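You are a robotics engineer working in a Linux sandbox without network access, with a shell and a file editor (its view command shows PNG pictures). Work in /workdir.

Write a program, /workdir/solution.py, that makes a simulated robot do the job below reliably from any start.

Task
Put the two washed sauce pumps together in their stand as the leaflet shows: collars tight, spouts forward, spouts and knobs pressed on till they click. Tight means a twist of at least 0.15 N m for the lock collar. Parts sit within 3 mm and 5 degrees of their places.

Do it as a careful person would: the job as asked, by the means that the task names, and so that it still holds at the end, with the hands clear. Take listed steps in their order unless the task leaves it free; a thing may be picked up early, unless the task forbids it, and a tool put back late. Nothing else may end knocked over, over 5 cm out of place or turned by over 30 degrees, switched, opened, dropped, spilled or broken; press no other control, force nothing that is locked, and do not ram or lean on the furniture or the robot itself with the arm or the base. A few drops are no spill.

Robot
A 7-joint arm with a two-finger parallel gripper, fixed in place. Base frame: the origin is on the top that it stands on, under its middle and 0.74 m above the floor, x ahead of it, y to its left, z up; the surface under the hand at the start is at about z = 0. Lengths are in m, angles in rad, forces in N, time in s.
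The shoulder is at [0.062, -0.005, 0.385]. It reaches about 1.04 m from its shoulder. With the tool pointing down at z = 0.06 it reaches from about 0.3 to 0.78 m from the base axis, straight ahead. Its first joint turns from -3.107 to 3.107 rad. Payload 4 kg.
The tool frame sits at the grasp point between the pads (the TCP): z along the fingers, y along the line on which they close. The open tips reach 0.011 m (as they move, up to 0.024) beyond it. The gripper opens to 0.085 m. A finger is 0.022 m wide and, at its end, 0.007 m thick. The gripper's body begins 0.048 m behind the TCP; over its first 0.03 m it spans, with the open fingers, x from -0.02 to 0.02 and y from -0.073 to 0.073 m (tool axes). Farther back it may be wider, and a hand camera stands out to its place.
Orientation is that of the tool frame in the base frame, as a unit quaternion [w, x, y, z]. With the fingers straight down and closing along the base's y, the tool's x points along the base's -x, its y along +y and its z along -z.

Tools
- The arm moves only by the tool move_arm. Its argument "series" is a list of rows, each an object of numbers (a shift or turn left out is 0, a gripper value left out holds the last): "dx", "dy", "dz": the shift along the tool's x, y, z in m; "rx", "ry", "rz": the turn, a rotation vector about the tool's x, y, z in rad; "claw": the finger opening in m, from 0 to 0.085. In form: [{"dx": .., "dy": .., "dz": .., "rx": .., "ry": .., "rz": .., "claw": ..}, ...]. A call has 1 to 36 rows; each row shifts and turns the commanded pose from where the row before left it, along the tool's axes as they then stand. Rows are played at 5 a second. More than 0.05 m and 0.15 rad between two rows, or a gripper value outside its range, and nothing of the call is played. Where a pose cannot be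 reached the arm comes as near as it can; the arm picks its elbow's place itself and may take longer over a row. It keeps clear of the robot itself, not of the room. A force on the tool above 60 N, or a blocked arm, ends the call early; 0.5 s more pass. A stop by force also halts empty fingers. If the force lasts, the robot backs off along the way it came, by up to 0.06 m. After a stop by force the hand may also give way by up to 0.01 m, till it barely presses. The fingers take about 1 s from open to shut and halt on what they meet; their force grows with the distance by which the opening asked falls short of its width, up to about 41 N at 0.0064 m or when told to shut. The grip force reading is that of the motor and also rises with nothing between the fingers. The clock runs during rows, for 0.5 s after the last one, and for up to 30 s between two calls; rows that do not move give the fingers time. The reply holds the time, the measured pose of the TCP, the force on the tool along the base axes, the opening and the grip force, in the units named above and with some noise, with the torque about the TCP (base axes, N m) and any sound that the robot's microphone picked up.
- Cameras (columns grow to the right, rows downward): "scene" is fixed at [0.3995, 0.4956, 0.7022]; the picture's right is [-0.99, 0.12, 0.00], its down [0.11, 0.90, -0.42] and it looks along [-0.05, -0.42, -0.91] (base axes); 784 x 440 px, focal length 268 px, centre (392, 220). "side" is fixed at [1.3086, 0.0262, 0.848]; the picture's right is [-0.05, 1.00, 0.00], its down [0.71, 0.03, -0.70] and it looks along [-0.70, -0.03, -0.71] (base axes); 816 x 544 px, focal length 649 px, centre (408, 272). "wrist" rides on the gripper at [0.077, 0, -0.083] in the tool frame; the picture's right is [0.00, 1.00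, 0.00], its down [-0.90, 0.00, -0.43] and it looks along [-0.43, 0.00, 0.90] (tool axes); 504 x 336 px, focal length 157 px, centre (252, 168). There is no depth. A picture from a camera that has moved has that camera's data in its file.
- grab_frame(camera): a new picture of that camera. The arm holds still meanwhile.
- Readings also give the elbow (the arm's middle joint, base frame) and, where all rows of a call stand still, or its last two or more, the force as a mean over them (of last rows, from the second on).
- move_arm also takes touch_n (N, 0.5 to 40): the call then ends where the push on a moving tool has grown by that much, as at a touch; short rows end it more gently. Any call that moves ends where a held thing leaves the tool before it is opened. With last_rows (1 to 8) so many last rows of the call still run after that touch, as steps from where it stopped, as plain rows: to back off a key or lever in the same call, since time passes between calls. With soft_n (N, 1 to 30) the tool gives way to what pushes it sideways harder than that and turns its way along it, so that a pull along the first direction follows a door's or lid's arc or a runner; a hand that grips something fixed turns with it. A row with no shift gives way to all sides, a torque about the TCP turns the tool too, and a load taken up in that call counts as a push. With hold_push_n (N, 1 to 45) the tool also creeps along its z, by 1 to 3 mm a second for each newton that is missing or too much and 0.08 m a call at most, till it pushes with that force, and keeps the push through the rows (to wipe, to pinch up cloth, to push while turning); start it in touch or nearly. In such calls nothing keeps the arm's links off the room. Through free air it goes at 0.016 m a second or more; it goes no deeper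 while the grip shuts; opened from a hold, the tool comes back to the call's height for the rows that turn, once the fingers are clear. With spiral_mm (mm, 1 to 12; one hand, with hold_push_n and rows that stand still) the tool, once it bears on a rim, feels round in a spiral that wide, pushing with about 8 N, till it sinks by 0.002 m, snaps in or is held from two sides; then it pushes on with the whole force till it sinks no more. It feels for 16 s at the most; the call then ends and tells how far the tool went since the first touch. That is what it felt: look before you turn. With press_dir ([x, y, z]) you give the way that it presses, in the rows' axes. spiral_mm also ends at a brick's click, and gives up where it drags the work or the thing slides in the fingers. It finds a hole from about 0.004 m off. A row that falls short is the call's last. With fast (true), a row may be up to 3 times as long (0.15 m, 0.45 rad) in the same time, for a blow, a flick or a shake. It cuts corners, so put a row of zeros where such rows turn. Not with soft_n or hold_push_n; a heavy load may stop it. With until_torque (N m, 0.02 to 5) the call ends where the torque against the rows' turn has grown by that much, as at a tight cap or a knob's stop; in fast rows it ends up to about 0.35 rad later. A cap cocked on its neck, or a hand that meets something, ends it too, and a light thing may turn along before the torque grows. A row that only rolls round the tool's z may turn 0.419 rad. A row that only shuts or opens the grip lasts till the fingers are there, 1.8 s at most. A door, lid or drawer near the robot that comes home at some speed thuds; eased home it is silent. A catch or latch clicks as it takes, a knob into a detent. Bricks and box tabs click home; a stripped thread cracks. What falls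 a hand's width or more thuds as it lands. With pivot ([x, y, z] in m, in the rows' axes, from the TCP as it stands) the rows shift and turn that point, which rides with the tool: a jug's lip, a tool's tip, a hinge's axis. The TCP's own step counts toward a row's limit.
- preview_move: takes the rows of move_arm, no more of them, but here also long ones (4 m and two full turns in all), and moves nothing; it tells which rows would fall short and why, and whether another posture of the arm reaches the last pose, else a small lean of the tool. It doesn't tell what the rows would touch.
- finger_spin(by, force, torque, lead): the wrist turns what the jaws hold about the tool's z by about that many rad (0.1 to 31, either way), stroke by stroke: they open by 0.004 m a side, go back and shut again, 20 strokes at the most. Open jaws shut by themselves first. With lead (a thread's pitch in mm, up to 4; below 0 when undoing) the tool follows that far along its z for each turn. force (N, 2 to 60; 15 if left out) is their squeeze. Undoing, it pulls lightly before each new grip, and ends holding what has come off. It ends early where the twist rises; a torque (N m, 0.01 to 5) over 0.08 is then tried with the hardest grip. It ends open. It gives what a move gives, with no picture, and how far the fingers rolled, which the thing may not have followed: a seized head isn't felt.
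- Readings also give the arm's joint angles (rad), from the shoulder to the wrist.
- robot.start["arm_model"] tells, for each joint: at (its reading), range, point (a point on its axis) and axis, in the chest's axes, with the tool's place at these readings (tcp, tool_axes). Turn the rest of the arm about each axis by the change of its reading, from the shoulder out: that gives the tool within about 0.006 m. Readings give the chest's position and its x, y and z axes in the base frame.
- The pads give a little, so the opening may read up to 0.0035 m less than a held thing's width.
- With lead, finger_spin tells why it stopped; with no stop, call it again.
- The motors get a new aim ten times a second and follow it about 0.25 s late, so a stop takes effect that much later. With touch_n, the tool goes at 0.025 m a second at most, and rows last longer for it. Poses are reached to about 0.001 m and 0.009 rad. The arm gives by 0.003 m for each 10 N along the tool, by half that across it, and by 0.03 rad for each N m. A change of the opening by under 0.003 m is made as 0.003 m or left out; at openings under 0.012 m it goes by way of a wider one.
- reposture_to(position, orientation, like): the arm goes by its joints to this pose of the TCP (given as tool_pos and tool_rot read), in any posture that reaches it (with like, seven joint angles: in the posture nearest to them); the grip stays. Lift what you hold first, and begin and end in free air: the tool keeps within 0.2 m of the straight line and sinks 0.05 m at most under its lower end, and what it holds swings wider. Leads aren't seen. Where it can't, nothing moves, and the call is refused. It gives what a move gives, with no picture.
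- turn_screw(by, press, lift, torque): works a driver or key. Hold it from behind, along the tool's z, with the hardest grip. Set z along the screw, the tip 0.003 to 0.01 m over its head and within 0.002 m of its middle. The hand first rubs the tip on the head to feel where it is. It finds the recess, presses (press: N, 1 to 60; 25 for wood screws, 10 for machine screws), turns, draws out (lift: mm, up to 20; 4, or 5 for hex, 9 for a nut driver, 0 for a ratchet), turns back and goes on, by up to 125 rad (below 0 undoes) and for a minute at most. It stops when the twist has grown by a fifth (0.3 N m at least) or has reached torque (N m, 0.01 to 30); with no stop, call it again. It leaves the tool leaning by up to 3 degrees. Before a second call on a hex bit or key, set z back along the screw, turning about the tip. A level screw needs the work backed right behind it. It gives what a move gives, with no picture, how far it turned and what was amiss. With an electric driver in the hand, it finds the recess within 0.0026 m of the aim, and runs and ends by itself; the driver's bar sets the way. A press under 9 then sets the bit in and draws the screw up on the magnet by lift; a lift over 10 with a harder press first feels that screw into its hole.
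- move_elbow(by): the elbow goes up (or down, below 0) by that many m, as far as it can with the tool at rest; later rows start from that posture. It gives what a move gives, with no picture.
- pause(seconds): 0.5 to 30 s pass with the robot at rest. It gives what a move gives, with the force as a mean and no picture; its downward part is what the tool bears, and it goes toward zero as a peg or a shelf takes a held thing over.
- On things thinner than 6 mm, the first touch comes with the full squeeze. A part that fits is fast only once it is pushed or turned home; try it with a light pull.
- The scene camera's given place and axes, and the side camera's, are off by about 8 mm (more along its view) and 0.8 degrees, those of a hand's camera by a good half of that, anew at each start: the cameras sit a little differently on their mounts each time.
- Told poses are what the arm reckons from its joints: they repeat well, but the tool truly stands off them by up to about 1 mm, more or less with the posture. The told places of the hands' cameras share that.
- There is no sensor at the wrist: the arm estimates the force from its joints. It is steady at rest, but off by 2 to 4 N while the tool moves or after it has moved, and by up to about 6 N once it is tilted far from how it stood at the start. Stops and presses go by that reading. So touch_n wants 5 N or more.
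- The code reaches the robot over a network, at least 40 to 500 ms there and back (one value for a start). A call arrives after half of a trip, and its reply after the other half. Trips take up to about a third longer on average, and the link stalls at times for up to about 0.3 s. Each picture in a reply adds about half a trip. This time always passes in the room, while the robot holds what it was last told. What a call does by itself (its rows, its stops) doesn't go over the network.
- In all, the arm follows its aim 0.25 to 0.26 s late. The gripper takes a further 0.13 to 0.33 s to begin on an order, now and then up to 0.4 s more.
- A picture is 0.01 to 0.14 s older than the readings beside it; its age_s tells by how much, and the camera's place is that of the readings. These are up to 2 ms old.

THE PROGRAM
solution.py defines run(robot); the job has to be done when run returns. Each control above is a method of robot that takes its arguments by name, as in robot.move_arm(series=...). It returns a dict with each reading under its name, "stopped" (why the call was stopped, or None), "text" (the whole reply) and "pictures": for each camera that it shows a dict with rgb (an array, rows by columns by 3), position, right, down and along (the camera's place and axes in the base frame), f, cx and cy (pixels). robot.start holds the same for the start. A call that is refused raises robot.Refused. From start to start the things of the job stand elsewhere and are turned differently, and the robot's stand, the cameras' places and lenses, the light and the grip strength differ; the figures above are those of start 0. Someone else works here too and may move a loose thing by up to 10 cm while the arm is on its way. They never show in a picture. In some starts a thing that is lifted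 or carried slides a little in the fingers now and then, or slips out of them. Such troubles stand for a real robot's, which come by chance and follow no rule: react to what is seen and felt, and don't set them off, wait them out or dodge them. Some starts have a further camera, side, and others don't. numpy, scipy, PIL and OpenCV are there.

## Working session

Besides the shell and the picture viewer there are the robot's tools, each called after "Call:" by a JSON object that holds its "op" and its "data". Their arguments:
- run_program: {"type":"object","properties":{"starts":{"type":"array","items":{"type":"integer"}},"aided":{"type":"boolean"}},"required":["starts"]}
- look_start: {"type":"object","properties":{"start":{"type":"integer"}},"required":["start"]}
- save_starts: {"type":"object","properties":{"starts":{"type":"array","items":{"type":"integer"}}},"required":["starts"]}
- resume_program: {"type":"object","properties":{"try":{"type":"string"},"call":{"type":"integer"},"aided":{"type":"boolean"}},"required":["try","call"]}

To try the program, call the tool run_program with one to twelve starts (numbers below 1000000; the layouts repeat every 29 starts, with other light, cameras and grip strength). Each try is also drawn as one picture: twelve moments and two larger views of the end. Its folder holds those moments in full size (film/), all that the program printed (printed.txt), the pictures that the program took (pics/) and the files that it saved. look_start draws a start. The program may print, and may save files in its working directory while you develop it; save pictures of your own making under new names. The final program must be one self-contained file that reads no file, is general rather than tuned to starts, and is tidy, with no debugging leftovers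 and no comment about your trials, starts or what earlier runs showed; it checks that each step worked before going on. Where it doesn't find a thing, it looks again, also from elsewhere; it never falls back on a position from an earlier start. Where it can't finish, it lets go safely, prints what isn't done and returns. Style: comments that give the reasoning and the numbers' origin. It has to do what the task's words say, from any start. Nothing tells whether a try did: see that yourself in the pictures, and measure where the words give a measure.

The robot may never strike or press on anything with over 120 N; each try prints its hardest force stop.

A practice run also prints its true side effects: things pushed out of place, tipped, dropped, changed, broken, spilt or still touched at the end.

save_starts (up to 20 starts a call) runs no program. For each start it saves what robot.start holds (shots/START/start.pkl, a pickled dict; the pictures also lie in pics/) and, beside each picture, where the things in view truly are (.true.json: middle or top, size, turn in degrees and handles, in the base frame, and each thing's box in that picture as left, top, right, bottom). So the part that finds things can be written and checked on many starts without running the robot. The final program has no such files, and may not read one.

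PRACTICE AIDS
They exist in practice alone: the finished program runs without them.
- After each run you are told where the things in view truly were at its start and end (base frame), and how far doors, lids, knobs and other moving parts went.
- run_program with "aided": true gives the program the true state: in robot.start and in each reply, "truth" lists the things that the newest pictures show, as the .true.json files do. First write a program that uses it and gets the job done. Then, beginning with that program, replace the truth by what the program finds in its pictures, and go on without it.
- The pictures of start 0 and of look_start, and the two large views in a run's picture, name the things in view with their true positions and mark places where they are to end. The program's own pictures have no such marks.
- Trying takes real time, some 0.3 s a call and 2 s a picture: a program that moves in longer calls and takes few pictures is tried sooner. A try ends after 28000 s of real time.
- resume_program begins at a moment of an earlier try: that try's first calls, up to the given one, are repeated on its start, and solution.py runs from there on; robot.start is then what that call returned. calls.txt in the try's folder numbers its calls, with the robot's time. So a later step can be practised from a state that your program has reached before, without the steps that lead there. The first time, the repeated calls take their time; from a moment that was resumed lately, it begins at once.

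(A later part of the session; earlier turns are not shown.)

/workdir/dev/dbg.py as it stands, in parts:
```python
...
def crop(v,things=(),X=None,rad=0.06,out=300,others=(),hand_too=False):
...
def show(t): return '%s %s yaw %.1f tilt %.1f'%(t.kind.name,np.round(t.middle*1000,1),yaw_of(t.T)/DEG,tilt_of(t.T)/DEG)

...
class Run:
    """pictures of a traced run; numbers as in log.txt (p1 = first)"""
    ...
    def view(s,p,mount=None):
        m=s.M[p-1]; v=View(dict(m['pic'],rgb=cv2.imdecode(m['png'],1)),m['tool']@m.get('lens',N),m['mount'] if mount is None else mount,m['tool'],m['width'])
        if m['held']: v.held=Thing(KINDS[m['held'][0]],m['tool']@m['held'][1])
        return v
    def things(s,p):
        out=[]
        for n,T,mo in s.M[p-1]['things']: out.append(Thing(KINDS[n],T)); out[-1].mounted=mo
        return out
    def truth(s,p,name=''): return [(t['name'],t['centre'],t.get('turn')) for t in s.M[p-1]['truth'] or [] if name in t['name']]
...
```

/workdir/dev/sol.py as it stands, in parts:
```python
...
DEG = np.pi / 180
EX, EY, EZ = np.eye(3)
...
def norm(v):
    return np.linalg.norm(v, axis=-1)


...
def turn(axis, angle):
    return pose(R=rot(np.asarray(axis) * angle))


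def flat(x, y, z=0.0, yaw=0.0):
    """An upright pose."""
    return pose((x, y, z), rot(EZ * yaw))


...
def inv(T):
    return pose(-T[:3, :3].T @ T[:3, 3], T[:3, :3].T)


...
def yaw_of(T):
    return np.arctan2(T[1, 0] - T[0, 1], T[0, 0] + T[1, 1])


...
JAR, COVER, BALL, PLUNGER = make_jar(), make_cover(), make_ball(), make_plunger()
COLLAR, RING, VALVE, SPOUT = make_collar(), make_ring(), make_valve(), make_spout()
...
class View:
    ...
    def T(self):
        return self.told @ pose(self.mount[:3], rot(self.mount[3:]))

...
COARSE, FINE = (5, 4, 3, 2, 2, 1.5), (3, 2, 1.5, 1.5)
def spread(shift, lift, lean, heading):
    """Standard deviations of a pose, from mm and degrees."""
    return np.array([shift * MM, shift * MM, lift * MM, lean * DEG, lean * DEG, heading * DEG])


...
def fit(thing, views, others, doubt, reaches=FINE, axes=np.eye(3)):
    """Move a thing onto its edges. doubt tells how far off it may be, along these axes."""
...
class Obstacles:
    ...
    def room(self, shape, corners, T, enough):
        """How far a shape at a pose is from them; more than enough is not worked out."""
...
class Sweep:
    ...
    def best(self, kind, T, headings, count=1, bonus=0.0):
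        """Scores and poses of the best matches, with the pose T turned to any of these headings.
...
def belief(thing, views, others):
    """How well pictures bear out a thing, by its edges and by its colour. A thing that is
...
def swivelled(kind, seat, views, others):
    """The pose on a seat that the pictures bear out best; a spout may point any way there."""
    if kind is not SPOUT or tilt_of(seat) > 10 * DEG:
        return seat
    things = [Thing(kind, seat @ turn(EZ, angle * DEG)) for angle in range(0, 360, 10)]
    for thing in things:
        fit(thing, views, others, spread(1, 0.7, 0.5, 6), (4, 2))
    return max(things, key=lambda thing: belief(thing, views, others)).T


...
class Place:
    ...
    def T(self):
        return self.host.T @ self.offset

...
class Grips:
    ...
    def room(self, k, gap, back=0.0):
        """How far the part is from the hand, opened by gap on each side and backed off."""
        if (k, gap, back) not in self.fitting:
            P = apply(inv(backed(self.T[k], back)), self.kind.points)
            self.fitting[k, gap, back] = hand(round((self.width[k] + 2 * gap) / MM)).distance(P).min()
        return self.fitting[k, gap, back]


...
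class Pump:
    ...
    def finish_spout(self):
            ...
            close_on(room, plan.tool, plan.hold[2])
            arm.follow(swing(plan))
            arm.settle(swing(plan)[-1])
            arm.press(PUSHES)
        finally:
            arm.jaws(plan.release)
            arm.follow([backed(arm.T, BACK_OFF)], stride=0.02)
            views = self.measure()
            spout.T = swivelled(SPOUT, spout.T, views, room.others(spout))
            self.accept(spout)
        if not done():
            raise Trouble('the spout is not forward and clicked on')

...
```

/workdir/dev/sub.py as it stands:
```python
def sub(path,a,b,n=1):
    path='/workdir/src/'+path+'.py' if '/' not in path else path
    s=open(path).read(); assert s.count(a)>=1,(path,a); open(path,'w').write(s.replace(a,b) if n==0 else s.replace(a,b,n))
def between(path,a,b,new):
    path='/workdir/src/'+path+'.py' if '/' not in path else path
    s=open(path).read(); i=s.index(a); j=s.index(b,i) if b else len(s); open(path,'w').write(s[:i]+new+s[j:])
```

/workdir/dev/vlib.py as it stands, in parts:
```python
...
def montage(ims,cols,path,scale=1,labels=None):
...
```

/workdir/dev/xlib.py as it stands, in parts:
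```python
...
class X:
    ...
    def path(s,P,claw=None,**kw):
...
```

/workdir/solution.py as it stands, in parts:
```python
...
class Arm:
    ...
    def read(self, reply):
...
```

```bash
cd /workdir && tail -42 runs/027_start118/log.txt | cut -c1-190; cat src/d_vision.py
```

```text
 686 1014 p112  way 16 foot [45, 45, 60, 90, 120, 135, 165, 180, 163]
 689 1018 p113  inhand valve [427.7 -334.3 175.0] y30 t1.1 err[0.7 -0.3 0.0] d [-0.9 0.0 -0.1] [-0.  0. -0.] s0.49
 689 1018 p113  aim mouth [0.2 -0.1 8.7] seat [0.2 -0.1 0.0]
 702 1032 p113  short -0.2 off [0.7 0.3]
 713 1044 p115  measured cover [385.9 -342.1 81.3] y1 t0.6 err[0.9 -1.1 0.3] off[-0.3 -0.7]
 713 1044 p115  accept valve [419.9 -341.7 132.0] y30 t1.2 err[0.9 -0.7 1.0] rel [2.0 -0.8 1.0]  b0.72
 713 1044 p115 == spout in place red  real 947
 721 1051 p117  seen spout [429.0 -14.0 14.4] y-129 t108.8 err[2.0 0.0 -0.6] b0.58
 723 1062 p117  plan 13.6 w30 lean 49/61 open 52/42 -> cover rest t1
 726 1067 p118 ELBOW [127.9 414.1 353.0] [ 1.4  1.6  1.   2.3  0.7 -0.4 -2.6]
 731 1072 p118  took spout [428.7 -14.0 14.4] y-128 t108.8 err[1.7 -0.0 -0.6] moved [-0.3 -0.1 -0.0] w30.1
 731 1072 p118  way 55 foot [44, 44, 47, 45, 43, 118, 149, 171, 177]
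 734 1079 p119  inhand spout [435.4 -455.3 208.3] y-47 t0.9 err[0.4 -0.3 -0.7] d [0.2 -0.0 -0.0] [1.4 0.  0.8] s0.70
 734 1079 p119  aim mouth [1.1 -0.2 21.0] seat [1.1 -0.2 0.0]
 746 1091 p119  short 0.1 off [0.5 0.5]
 756 1104 p121  seen spout [436.2 -456.2 151.9] y-44 t1.4 err[0.2 -0.2 -1.1] b0.59
 762 1112 p123  measured cover [385.2 -438.5 81.9] y-1 t0.7 err[0.2 -0.5 0.9] off[-0.5 0.4]
 762 1112 p123  accept spout [436.3 -456.4 152.3] y-44 t2.1 err[0.3 -0.4 -0.7] rel [0.5 -0.6 0.8] -42.4 b0.60
 762 1112 p123 == spout forward and pressed on red  real 1005
 764 1116 p123  plan 0.2 w11 lean 1/1 open 33/23 -> cover
 772 1128 p123 HEARD snap
 783 1138 p125  measured cover [385.1 -439.3 82.0] y-1 t0.7 err[-0.9 -1.3 1.0] off[-0.7 -0.4]
 783 1138 p125  accept spout [442.4 -439.2 152.2] y-1 t1.0 err[-0.6 -0.2 0.2] rel [0.9 -0.1 0.0] -0.1 b0.26
 783 1138 p125 == spout in place yel  real 1041
 791 1149 p127  seen spout [243.1 69.2 13.1] y114 t107.7 b0.62
 793 1158 p127  plan 14.1 w30 lean 48/61 open 52/42 -> cover rest t1
 800 1168 p128  took spout [243.1 69.3 13.1] y114 t107.7 moved [-0.0 0.1 0.0] w30.1
 800 1168 p128  way 43 foot [45, 32, 30, 37, 52, 76, 136, 198, 176]
 803 1175 p129  inhand spout [435.7 -357.4 207.0] y-45 t1.9 d [-0.2 0.0 0.2] [-0.7  1.5  0.4] s0.63
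 803 1175 p129  aim mouth [0.9 0.7 21.1] seat [0.9 0.7 0.1]
 808 1181 p129  short 0.9 off [0.0 -0.5]
 818 1190 p131  seen spout [436.0 -359.1 153.1] y-45 t1.1 b0.61
 824 1197 p133  measured cover [385.6 -341.8 81.5] y1 t0.6 err[0.6 -0.8 0.5] off[-0.6 -0.4]
 824 1197 p133  accept spout [436.3 -359.1 152.4] y-45 t1.9 rel [0.4 -1.2 1.2] -45.8 b0.58
 824 1197 p133 == spout forward and pressed on yel  real 1089
 826 1202 p133  plan 0.3 w11 lean 1/1 open 33/23 -> cover
 836 1216 p133 HEARD snap
 847 1228 p135  measured cover [386.4 -341.4 81.4] y1 t0.6 err[0.4 -0.4 0.4] off[0.2 0.0]
 847 1228 p135  accept spout [442.8 -339.3 151.7] y4 t0.5 rel [0.1 -0.4 0.0] 3.0 b0.24
 847 1228 p135 == centred at the end red  real 1134
 847 1228 p135 == centred at the end yel  real 1134
 849 1233 p135 end real 1136


# ---------------------------------------------------------------------------
# Pictures, and fitting the shapes to the edges in them.
# ---------------------------------------------------------------------------

class Thing:
    """A thing at a pose, with the pictures that were taken since it last moved."""

    def __init__(self, kind, T, views=()):
        self.kind, self.T, self.views = kind, T, list(views)
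        self.mounted = False
        self.level = False
        self.failures = 0

    @property
    def middle(self):
        return apply(self.T, self.kind.middle)


# Hue ranges in degrees. Shade turns orange towards red, so the two overlap a little.
HUES = {'red': (-20, 9), 'orange': (7, 34), 'yellow': (36, 64), 'green': (100, 175),
        'blue': (200, 250)}


def balanced(image):
    """Take out the colour cast: most of what is bright and pale (table, floor, leaflet) is grey."""
    pixels = image[::4, ::4].reshape(-1, 3)
    light = pixels.max(1)
    pale = pixels[(light > np.percentile(light, 50)) & (pixels.min(1) > 0.6 * light)]
    if len(pale) < 50:
        return image
    grey = np.median(pale, 0)
    return np.minimum(image * (grey.mean() / grey), 255)


def told_pose(picture):
    u, _, v = np.linalg.svd(np.array([picture[k] for k in ('right', 'down', 'along')]).T)
    return pose(picture['position'], u @ v)


class View:
    """A picture. mount is the camera's offset from its told pose, shared by its pictures."""

    def __init__(self, picture, told, mount, tool=None, width=None):
        self.f = picture['f']
        self.centre = np.array([picture['cx'], picture['cy']]) - 0.5
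        self.told, self.mount = told, mount
        self.tool, self.width, self.held = tool, width, None
        self.image = balanced(cv2.GaussianBlur(np.asarray(picture['rgb'], np.float32), (0, 0), 0.6))
        self.size = np.array(self.image.shape[1::-1])
        self.masks = {}

    @property
    def T(self):
        return self.told @ pose(self.mount[:3], rot(self.mount[3:]))

    def project(self, P):
        C = apply(inv(self.T), P)
        return self.centre + self.f * C[..., :2] / np.maximum(C[..., 2:], 1e-3)

    def at(self, image, pixels):
        pixels = np.asarray(pixels, np.float32)
        return cv2.remap(image, pixels[..., 0], pixels[..., 1], cv2.INTER_CUBIC,
                         borderMode=cv2.BORDER_REPLICATE)

    def shows(self, P, others=()):
        """Which points lie in the picture, hidden neither by the hand nor by these things."""
        eye, pixels = self.T[:3, 3], self.project(P)
        shown = ((pixels > 4) & (pixels < self.size - 5)).all(1)
        # A mat counts as thinner than it is, lest it hide the foot of what stands on it.
        blocks = [(t.kind, t.T, -3 * MM if t.kind.colour == 'green' else -0.3 * MM) for t in others]
        if self.tool is not None:
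            blocks.append((hand(round(self.width / MM)).seen, self.tool, 1.2 * MM))
        for shape, T, grow in blocks:
            if shown.any():
                back = inv(T)
                shown[shown] = ~shape.hides(apply(back, P[shown]), apply(back, eye), grow)
        return shown

    def mask(self, colour):
        """1 where a pixel has that colour, 0 where not."""
        if colour not in self.masks:
            hue, strength, light = cv2.split(cv2.cvtColor(self.image, cv2.COLOR_RGB2HSV))
            if colour == 'black':
                found = (light < 0.52 * np.percentile(light, 85)) & (strength < 0.4)
            else:
                low, high = HUES[colour]
                found = ((hue - low) % 360 < high - low) & (light > 25)
                found &= strength > (0.28 if colour == 'green' else 0.42)
            self.masks[colour] = found.astype(np.float32)
        return self.masks[colour]

    def blueness(self):
        """The picture with all that is not blue made one even grey."""
        red, green, blue = cv2.split(self.image)
        return np.dstack([100 + 120 * np.maximum(blue - np.maximum(red, green), 0) / (blue + 20)] * 3)

    def clear(self):
        """1 where the picture shows the room, 0 where it shows the hand or what that holds."""
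        if 'clear' not in self.masks:
            mask = np.ones(self.size[::-1], np.float32)
            solids = []
            if self.tool is not None:
                for box in hand(round(self.width / MM)).seen.boxes:
                    corners = list(itertools.product(*box.reshape(2, 3).T))
                    solids.append(apply(self.tool, corners))
            if self.held is not None:
                solids.append(apply(self.held.T, self.held.kind.points))
            for solid in solids:
                hull = cv2.convexHull(self.project(solid).clip(-9999, 9999).astype(np.int32))
                cv2.fillConvexPoly(mask, hull, 0)
            self.masks['clear'] = cv2.erode(mask, np.ones((7, 7)), borderValue=0)
        return self.masks['clear']


class Trace:
    """The edges of one thing that one picture should show."""

    def __init__(self, thing, view, others):
        self.thing, self.view = thing, view
        # In the shade the blue ball is as dark as a mat, and any edge near it would draw its fit.
        self.image = view.blueness if thing.kind is BALL else view.image
        eye = view.T[:3, 3]
        local_eye = apply(inv(thing.T), eye)
        P = thing.kind.edges(local_eye, thing.T[2, :3])[0]
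        index = np.flatnonzero(~thing.kind.hides(P, local_eye))
        self.whole = len(index)
        sight = thing.middle - eye
        near = []
        for other in itertools.chain(others, [view.held] if view.held else []):
            along = np.clip((other.middle - eye) @ sight / (sight @ sight), 0, 1)
            if (other is not thing and norm(eye + along * sight - other.middle)
                    < other.kind.radius + thing.kind.radius):
                near.append(other)
        self.index = index[view.shows(apply(thing.T, P[index]), near)]

    def locate(self):
        """Bring the samples to the thing's present pose; gives their weights."""
        view, T = self.view, self.thing.T
        P, tangent, shade = (a[self.index] for a in
                             self.thing.kind.edges(apply(inv(T), view.T[:3, 3]), T[2, :3]))
        self.points = apply(T, P)
        self.pixels = view.project(self.points)
        along = view.project(apply(T, P + MM * unit(tangent))) - self.pixels
        self.normals = unit(along)[:, ::-1] * (1, -1)
        lit = view.project(apply(T, P + MM * shade)) - self.pixels
        self.signs = np.sign(np.sum(lit * self.normals, 1))
        # Samples less than 3 px apart tell much the same, and share their weight.
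        return np.minimum(norm(along) * self.thing.kind.step / 3, 1)

    def slopes(self, reach):
        """The picture's contrast across each edge, at offsets of half a pixel."""
        offsets = np.arange(-reach - 1, reach + 1.01, 0.5)
        lines = self.view.at(self.image, self.pixels[:, None] + offsets[:, None] * self.normals[:, None])
        # A lens blurs the light, not the grey values: in these, what is dark looks too small.
        level = lines.mean((1, 2), keepdims=True) + 10
        lines = level * (np.maximum(lines, 0) / level) ** 2.2 / 2.2
        change = lines[:, 2:] - lines[:, :-2]
        return offsets[1:-1], norm(change) * (self.signs[:, None] * change.sum(2) >= 0)

    def equations(self, reach):
        """Offsets to the edges found within reach px, weights, and their derivatives
        by the thing's motion about its middle and by the camera's mount."""
        weight = self.locate()
        offsets, slope = self.slopes(reach)
        inner = slope[:, 1:-1]
        peak = (inner >= slope[:, :-2]) & (inner > slope[:, 2:])
        appeal = peak * np.sqrt(inner) * np.exp(-(offsets[1:-1] / reach) ** 2)
        best, rows = appeal.argmax(1) + 1, np.arange(len(slope))
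        before, top, after = (slope[rows, best + k] for k in (-1, 0, 1))
        offset = offsets[best] + 0.25 * (before - after) / np.minimum(before - 2 * top + after, -1e-6)
        # Grain makes slopes of up to about 4 grey levels; from about 12 on an edge is plain.
        weight = weight * (appeal.max(1) > 0) * top ** 2 / (top ** 2 + 12 ** 2)
        weight = weight / (1 + (offset / (0.4 * reach)) ** 2)
        # The samples of one picture share much of their error: they are worth 20 at the most.
        weight = weight / (1 + weight.sum() / 20) / EDGE_NOISE ** 2
        camera = self.view.T
        C = apply(inv(camera), self.points)
        depth = np.maximum(C[:, 2:], 0.01)
        pull = np.c_[self.normals, -np.sum(self.normals * C[:, :2] / depth, 1)] * self.view.f / depth
        world = pull @ camera[:3, :3].T
        by_thing = np.c_[world, np.cross(self.points - self.thing.middle, world)]
        return offset, weight, by_thing, -np.c_[pull, np.cross(C, pull)]

    def support(self):
        """For each sample its weight, and how well an edge runs right there (up to 1)."""
        weight = self.locate()
        offsets, slope = self.slopes(3)
        on = slope[:, np.abs(offsets) < 0.6].max(1)
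        off = slope[:, np.abs(offsets) > 1.4]
        step = 0.5 * self.normals[:, ::-1] * (1, -1)
        ends = self.view.at(self.image, self.pixels[:, None] + np.stack([step, -step], 1))
        lengthwise = norm(ends[:, 0] - ends[:, 1])
        # Grain and clutter change as much along the line as across; a shadow is no sharper
        # on the line than beside it.
        beside = np.minimum(off[:, :4].min(1), off[:, 4:].min(1))
        edge = np.maximum(on - 1.5 * lengthwise - beside, 0)
        return weight, edge / (edge + 0.25 * on + 4)


# An edge is placed to about this many px, counting what the simple shapes leave out.
EDGE_NOISE = 0.6
COARSE, FINE = (5, 4, 3, 2, 2, 1.5), (3, 2, 1.5, 1.5)


def spread(shift, lift, lean, heading):
    """Standard deviations of a pose, from mm and degrees."""
    return np.array([shift * MM, shift * MM, lift * MM, lean * DEG, lean * DEG, heading * DEG])


def traces(thing, views, others):
    found = (Trace(thing, view, others) for view in views)
    return [trace for trace in found if len(trace.index) > 5]


def nudge(thing, step):
    middle = thing.middle
    thing.T = pose(middle + step[:3], rot(step[3:])) @ pose(-middle) @ thing.T


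def fit(thing, views, others, doubt, reaches=FINE, axes=np.eye(3)):
    """Move a thing onto its edges. doubt tells how far off it may be, along these axes."""
    both = np.kron(np.eye(2), axes)
    prior = both @ np.diag(doubt ** -2.0) @ both.T
    moved = np.zeros(6)
    for k, reach in enumerate(reaches):
        if k % 2 == 0:
            seen = traces(thing, views, others)
        normal, right = prior.copy(), -prior @ moved
        for trace in seen:
            offset, weight, J, _ = trace.equations(reach)
            normal += J.T @ (J * weight[:, None])
            right += J.T @ (weight * offset)
        step = np.linalg.solve(normal, right)
        moved += step
        nudge(thing, step)


def support(thing, views, others):
    """How well the pictures bear out a thing's edges (0 to 1), and the share that is in sight."""
    seen = traces(thing, views, others)
    if not seen:
        return 0.0, 0.0
    weight, good = np.hstack([trace.support() for trace in seen])
    # A few samples prove little, so three blank ones are counted in.
    return weight @ good / (weight.sum() + 3), max(len(t.index) / t.whole for t in seen)


def paint(thing, views, others, colour):
    """The share of a thing's face that has a colour."""
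    found = []
    for view in views:
        P = thing.kind.points
        P = P[~thing.kind.hides(P, apply(inv(thing.T), view.T[:3, 3]))]
        # Drawn in a little, as the colours blend at the outline.
        P = apply(thing.T, thing.kind.middle + 0.75 * (P - thing.kind.middle))
        P = P[view.shows(P, [t for t in others if t is not thing])]
        if len(P):
            found.append(view.at(view.mask(colour), view.project(P)[None])[0])
    return float(np.hstack(found).mean()) if found else 0.0


def pads_in(views):
    """The pads in the median of these pictures, in which the room behind them evens out."""
    view = copy.copy(views[0])
    view.image = np.median([view.image for view in views], 0)
    view.told, view.tool = inv(view.tool) @ view.told, None
    return Trace(Thing(PADS, np.eye(4)), view, [])


def find_pads(views):
    """Shift the camera's mount to where the pads fall best onto their edges, to about 1 mm."""
    pads = pads_in(views)
    pads.locate()
    view, step = pads.view, pads.signs[:, None] * pads.normals
    shifts = np.mgrid[-12:13, -12:13, -18:19:2].reshape(3, -1).T * MM
    C = apply(inv(view.T), pads.points) - shifts[:, None]
    pixels, grey = view.centre + view.f * C[..., :2] / C[..., 2:], view.image.mean(2)
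    contrast = view.at(grey, pixels + step) - view.at(grey, pixels - step)
    view.mount[:3] += shifts[np.sqrt(np.maximum(contrast, 0)).sum(1).argmax()]


def calibrate(mount, things, others, reaches):
    """Fit the hand camera's mount together with things that stand level at known heights. They
    tell where it looks; the wide open fingers in the same pictures tell best where it sits."""
    # The mount is told to about 4 mm and half a degree, and the tool's height to a millimetre.
    own = np.diag(np.repeat([4 * MM, 0.5 * DEG], 3) ** -2.0)
    each = np.diag(spread(20, 1, 0.05, 10) ** -2.0)
    pads = pads_in(things[0].views)
    for reach in reaches:
        # The pads count ten times: they are in every picture, and the arm's errors don't move them.
        offset, weight, _, K = pads.equations(min(reach, 3))
        normal = own + 10 * K.T @ (K * weight[:, None])
        right, parts = 10 * K.T @ (weight * offset) - own @ mount, []
        for thing in things:
            A, B, b = each.copy(), np.zeros((6, 6)), np.zeros(6)
            for trace in traces(thing, thing.views, others):
                offset, weight, J, K = trace.equations(reach)
                A += J.T @ (J * weight[:, None])
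                B += J.T @ (K * weight[:, None])
                b += J.T @ (weight * offset)
                normal += K.T @ (K * weight[:, None])
                right += K.T @ (weight * offset)
            normal -= B.T @ np.linalg.solve(A, B)
            right -= B.T @ np.linalg.solve(A, b)
            parts.append((A, B, b))
        step = np.linalg.solve(normal, right)
        mount += step
        for thing, (A, B, b) in zip(things, parts):
            nudge(thing, np.linalg.solve(A, b - B @ step) * (1, 1, 0, 0, 0, 1))
```

```bash
cd /workdir/dev && cat > t27.py <<'E'
from dbg import *
R=Run('027_start118')
ims=[]
for p,at in ((124,126),(125,126),(134,135),(135,135)):
    v=R.view(p); T=R.things(at); print(p,R.truth(p,'spout'))
    sp=[t for t in T if t.kind is SPOUT and t.mounted]
    X=sp[-1].middle
    ims.append(crop(v,[],X,0.08,400,T)); ims.append(crop(v,sp,X,0.08,400,T))
montage(ims,4,'/tmp/a.png')
E
python3 t27.py
```

```text
124 [('sauce spout', [0.443, -0.439, 0.152], None)]
125 [('sauce spout', [0.443, -0.439, 0.152], None)]
134 [('sauce spout', [0.443, -0.439, 0.152], None)]
135 [('sauce spout', [0.443, -0.439, 0.152], None)]
```

View /tmp/a.png

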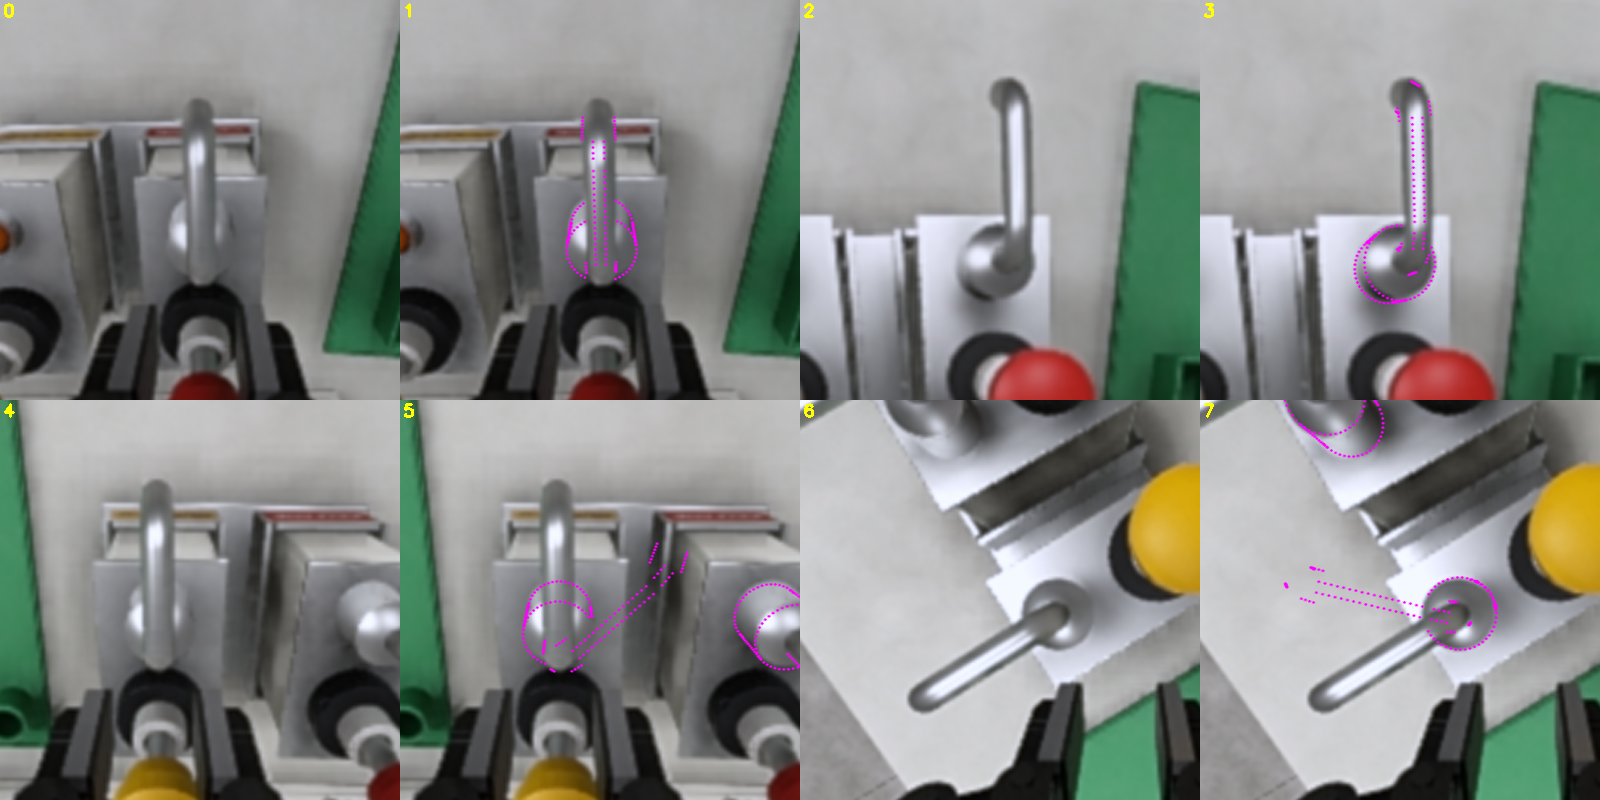

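```bash
cd /workdir/dev && cat > t27.py <<'E'
from dbg import *
R=Run('027_start118')
ims=[]
for ps,at in (((124,125),125),((134,135),135)):
    V=[R.view(p) for p in ps]; T=R.things(at)
    sp=[t for t in T if t.kind is SPOUT and t.mounted][-1]
    cov=min([t for t in T if t.kind is COVER],key=lambda t:norm(t.middle-sp.middle))
    others=[t for t in T if t is not sp]
    fit(cov,V,T,spread(3, 0.5, 0.2, 3), COARSE)
    seat=cov.T@flat(0.032,0,0.095)
    for d in (0,-44,3,-3,5):
        sp.T=swivelled(SPOUT,seat@turn(EZ,d*DEG),V,others); a=yaw_of(inv(cov.T)@sp.T)/DEG; b=belief(sp,V,others)
        fit(sp,V,others,spread(1,0.7,0.5,6)); print(d,'%.1f %.2f -> %.1f %.2f'%(a,b,yaw_of(inv(cov.T)@sp.T)/DEG,belief(sp,V,others)),show(cov))
    for v in V: ims.append(crop(v,[sp,cov],sp.middle,0.08,400,T))
montage(ims,4,'/tmp/a.png')
E
python3 t27.py; tail -30 ../runs/027_start118/moves.txt
```

```text
0 0.2 0.49 -> 0.2 0.49 cover [ 385.1 -439.3   82. ] yaw -0.6 tilt 0.7
-44 -1.3 0.47 -> 0.2 0.50 cover [ 385.1 -439.3   82. ] yaw -0.6 tilt 0.7
3 1.2 0.49 -> 0.3 0.49 cover [ 385.1 -439.3   82. ] yaw -0.6 tilt 0.7
-3 -0.1 0.49 -> 0.2 0.50 cover [ 385.1 -439.3   82. ] yaw -0.6 tilt 0.7
5 3.3 0.46 -> 0.8 0.49 cover [ 385.1 -439.3   82. ] yaw -0.6 tilt 0.7
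0 0.2 0.54 -> 0.1 0.54 cover [ 386.4 -341.4   81.4] yaw 0.6 tilt 0.6
-44 -0.1 0.54 -> 0.1 0.54 cover [ 386.4 -341.4   81.4] yaw 0.6 tilt 0.6
3 1.4 0.54 -> 0.2 0.54 cover [ 386.4 -341.4   81.4] yaw 0.6 tilt 0.6
-3 0.0 0.54 -> 0.1 0.54 cover [ 386.4 -341.4   81.4] yaw 0.6 tilt 0.6
5 -2.4 0.46 -> -0.1 0.54 cover [ 386.4 -341.4   81.4] yaw 0.6 tilt 0.6
809 1181.9 move_arm 1  [428.7 -330.2 144.1] F [-3.1, -2.1, 5.9] w41.9 e0.42   
810 1183.5 move_arm 5  [461.4 -296.2 173.0] F [-3.4, -3.2, 2.6] w41.9 e0.44   
812 1185.7 move_arm 8  [478.1 -323.7 243.0] F [-2.1, -0.8, 3.5] w41.9 e0.62   
813 1186.8 pause 0 {'seconds': 0.5} [478.2 -323.2 242.8] F [-2.7, -0.2, 3.0] w41.9 e0.62   
816 1188.9 move_arm 6  [479.5 -371.0 247.9] F [-1.6, -0.7, 2.1] w41.9 e0.57   
817 1189.9 pause 0 {'seconds': 0.5} [479.3 -371.0 248.1] F [-1.5, -0.7, 2.1] w41.9 e0.57   
819 1193.1 pause 0 {'seconds': 0.5} [479.3 -371.0 248.1] F [-1.5, -0.6, 2.1] w41.9 e0.57   
822 1195.7 move_arm 9  [438.4 -281.9 190.6] F [-3.9, -0.3, 3.0] w41.9 e0.56   
823 1196.8 pause 0 {'seconds': 0.5} [438.4 -282.1 190.6] F [-3.8, -0.3, 2.9] w41.9 e0.56   
826 1201.7 move_arm 14  [423.2 -343.7 244.6] F [-2.8, 0.0, 4.1] w32.8 e0.72   
827 1205.1 move_arm 14 {'touch_n': 11} [422.3 -344.1 190.5] F [-1.7, -3.1, 1.4] w32.8 e0.70   
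828 1205.8 move_arm 1  [422.8 -344.0 189.6] F [-1.1, -1.3, 3.0] w32.8 e0.70   
829 1206.6 move_arm 1  [422.7 -344.0 191.1] F [-1.1, -1.4, 2.0] w32.8 e0.70   
830 1207.4 move_arm 1  [422.3 -345.3 189.4] F [-1.7, 0.0, 2.8] w32.8 e0.70   
831 1209.0 move_arm 1  [422.4 -345.3 189.5] F [-1.8, 0.0, 2.9] w11.2 e0.70   
832 1211.2 move_arm 8  [423.7 -340.5 190.7] F [-2.9, -2.9, 2.3] w10.9 e0.71   
833 1211.9 move_arm 1  [424.0 -339.5 189.6] F [-3.6, -4.2, 2.1] w10.9 e0.71   
834 1212.7 move_arm 1  [424.0 -339.7 190.3] F [-3.7, -3.6, 2.4] w10.9 e0.71   
835 1213.5 move_arm 1  [423.8 -340.7 190.6] F [-2.2, -2.6, 3.6] w10.9 e0.71   
836 1215.9 move_arm 9 {'hold_push_n': 32} [423.7 -341.7 187.3] F [-9.4, 2.7, 32.7] w10.9 e0.71 snap  
837 1216.8 move_arm 1  [423.3 -341.0 187.2] F [-5.4, -0.4, 17.8] w10.9 e0.71   
838 1217.6 move_arm 1  [423.2 -340.9 187.3] F [-4.4, -1.0, 12.5] w10.9 e0.71   
839 1218.4 move_arm 1  [423.1 -340.8 187.3] F [-3.6, -1.7, 8.8] w10.9 e0.71   
840 1220.0 move_arm 1  [422.4 -340.5 187.3] F [-1.4, -1.8, 2.9] w22.7 e0.71   
841 1221.6 move_arm 5  [423.5 -339.8 239.9] F [-3.2, -1.0, 1.0] w22.7 e0.73   
842 1222.7 pause 0 {'seconds': 0.5} [423.5 -339.7 239.4] F [-3.2, -1.0, 0.9] w22.7 e0.73   
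845 1227.4 move_arm 19  [418.3 -300.3 213.3] F [-2.8, -2.0, 4.9] w22.7 e0.66   
846 1228.5 pause 0 {'seconds': 0.5} [419.2 -300.0 214.3] F [-2.8, -1.9, 4.0] w22.7 e0.67   
848 1231.2 move_arm 5  [419.3 -300.1 360.2] F [-2.6, 0.2, 1.1] w22.7 e0.72   
849 1233.0 move_arm 1  [419.3 -300.2 359.9] F [-2.5, 0.1, 1.0] w84.8 e0.72   
```

View /tmp/a.png

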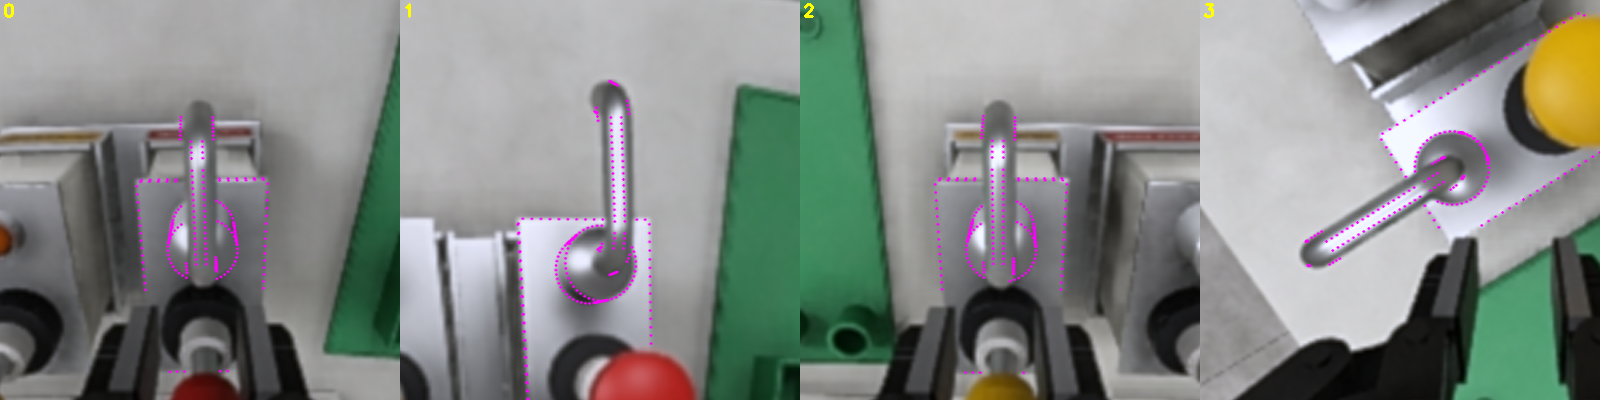

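```bash
cd /workdir && python3 - <<'E'
import sys; sys.path.insert(0,'/workdir/dev')
from sub import *
sub('g_find','''    return max(things, key=lambda thing: belief(thing, views, others)).T
''','''    best = max(things, key=lambda thing: belief(thing, views, others))
    fit(best, views, others, spread(1, 0.7, 0.5, 6))
    return best.T
''')
sub('k_job','''            spout.T = swivelled(SPOUT, spout.T, views, room.others(spout))
''','''            spout.T, spout.views = swivelled(SPOUT, spout.T, views, room.others(spout)), views
''')
E
grep -H ELBOW runs/*/log.txt | cut -c1-150; cat build.py
```

```text
runs/026_start121/log.txt:1094 1875 p184 ELBOW [466.1 103.9 348.9] [ 0.3  1.7 -1.1  0.9  0.6  1.6 -0.7]
runs/026_start124/log.txt: 952 1275 p150 ELBOW [237.2 381.1 356.1] [ 1.2  1.6  1.   0.8 -0.   1.2 -1.9]
runs/026_start124/log.txt: 955 1278 p150 ELBOW [235.0 382.0 355.8] [ 1.2  1.6  1.   0.8 -0.   1.2 -1.9]
runs/027_start118/log.txt: 726 1067 p118 ELBOW [127.9 414.1 353.0] [ 1.4  1.6  1.   2.3  0.7 -0.4 -2.6]
import glob,sys
src=''.join(open(f).read() for f in sorted(glob.glob('/workdir/src/*.py')))
open('/workdir/dev/sol.py','w').write(src)
if len(sys.argv)>1:
    open('/workdir/solution.py','w').write(src if sys.argv[1]=='final' else "import sys\nsys.path.insert(0,'/workdir/dev')\n"+src+open('/workdir/dev/'+sys.argv[1]+'.py').read())
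```

```bash
cd /workdir && python3 build.py trace && python3 -c "import ast;ast.parse(open('solution.py').read())"
```

```text
(no output)
```

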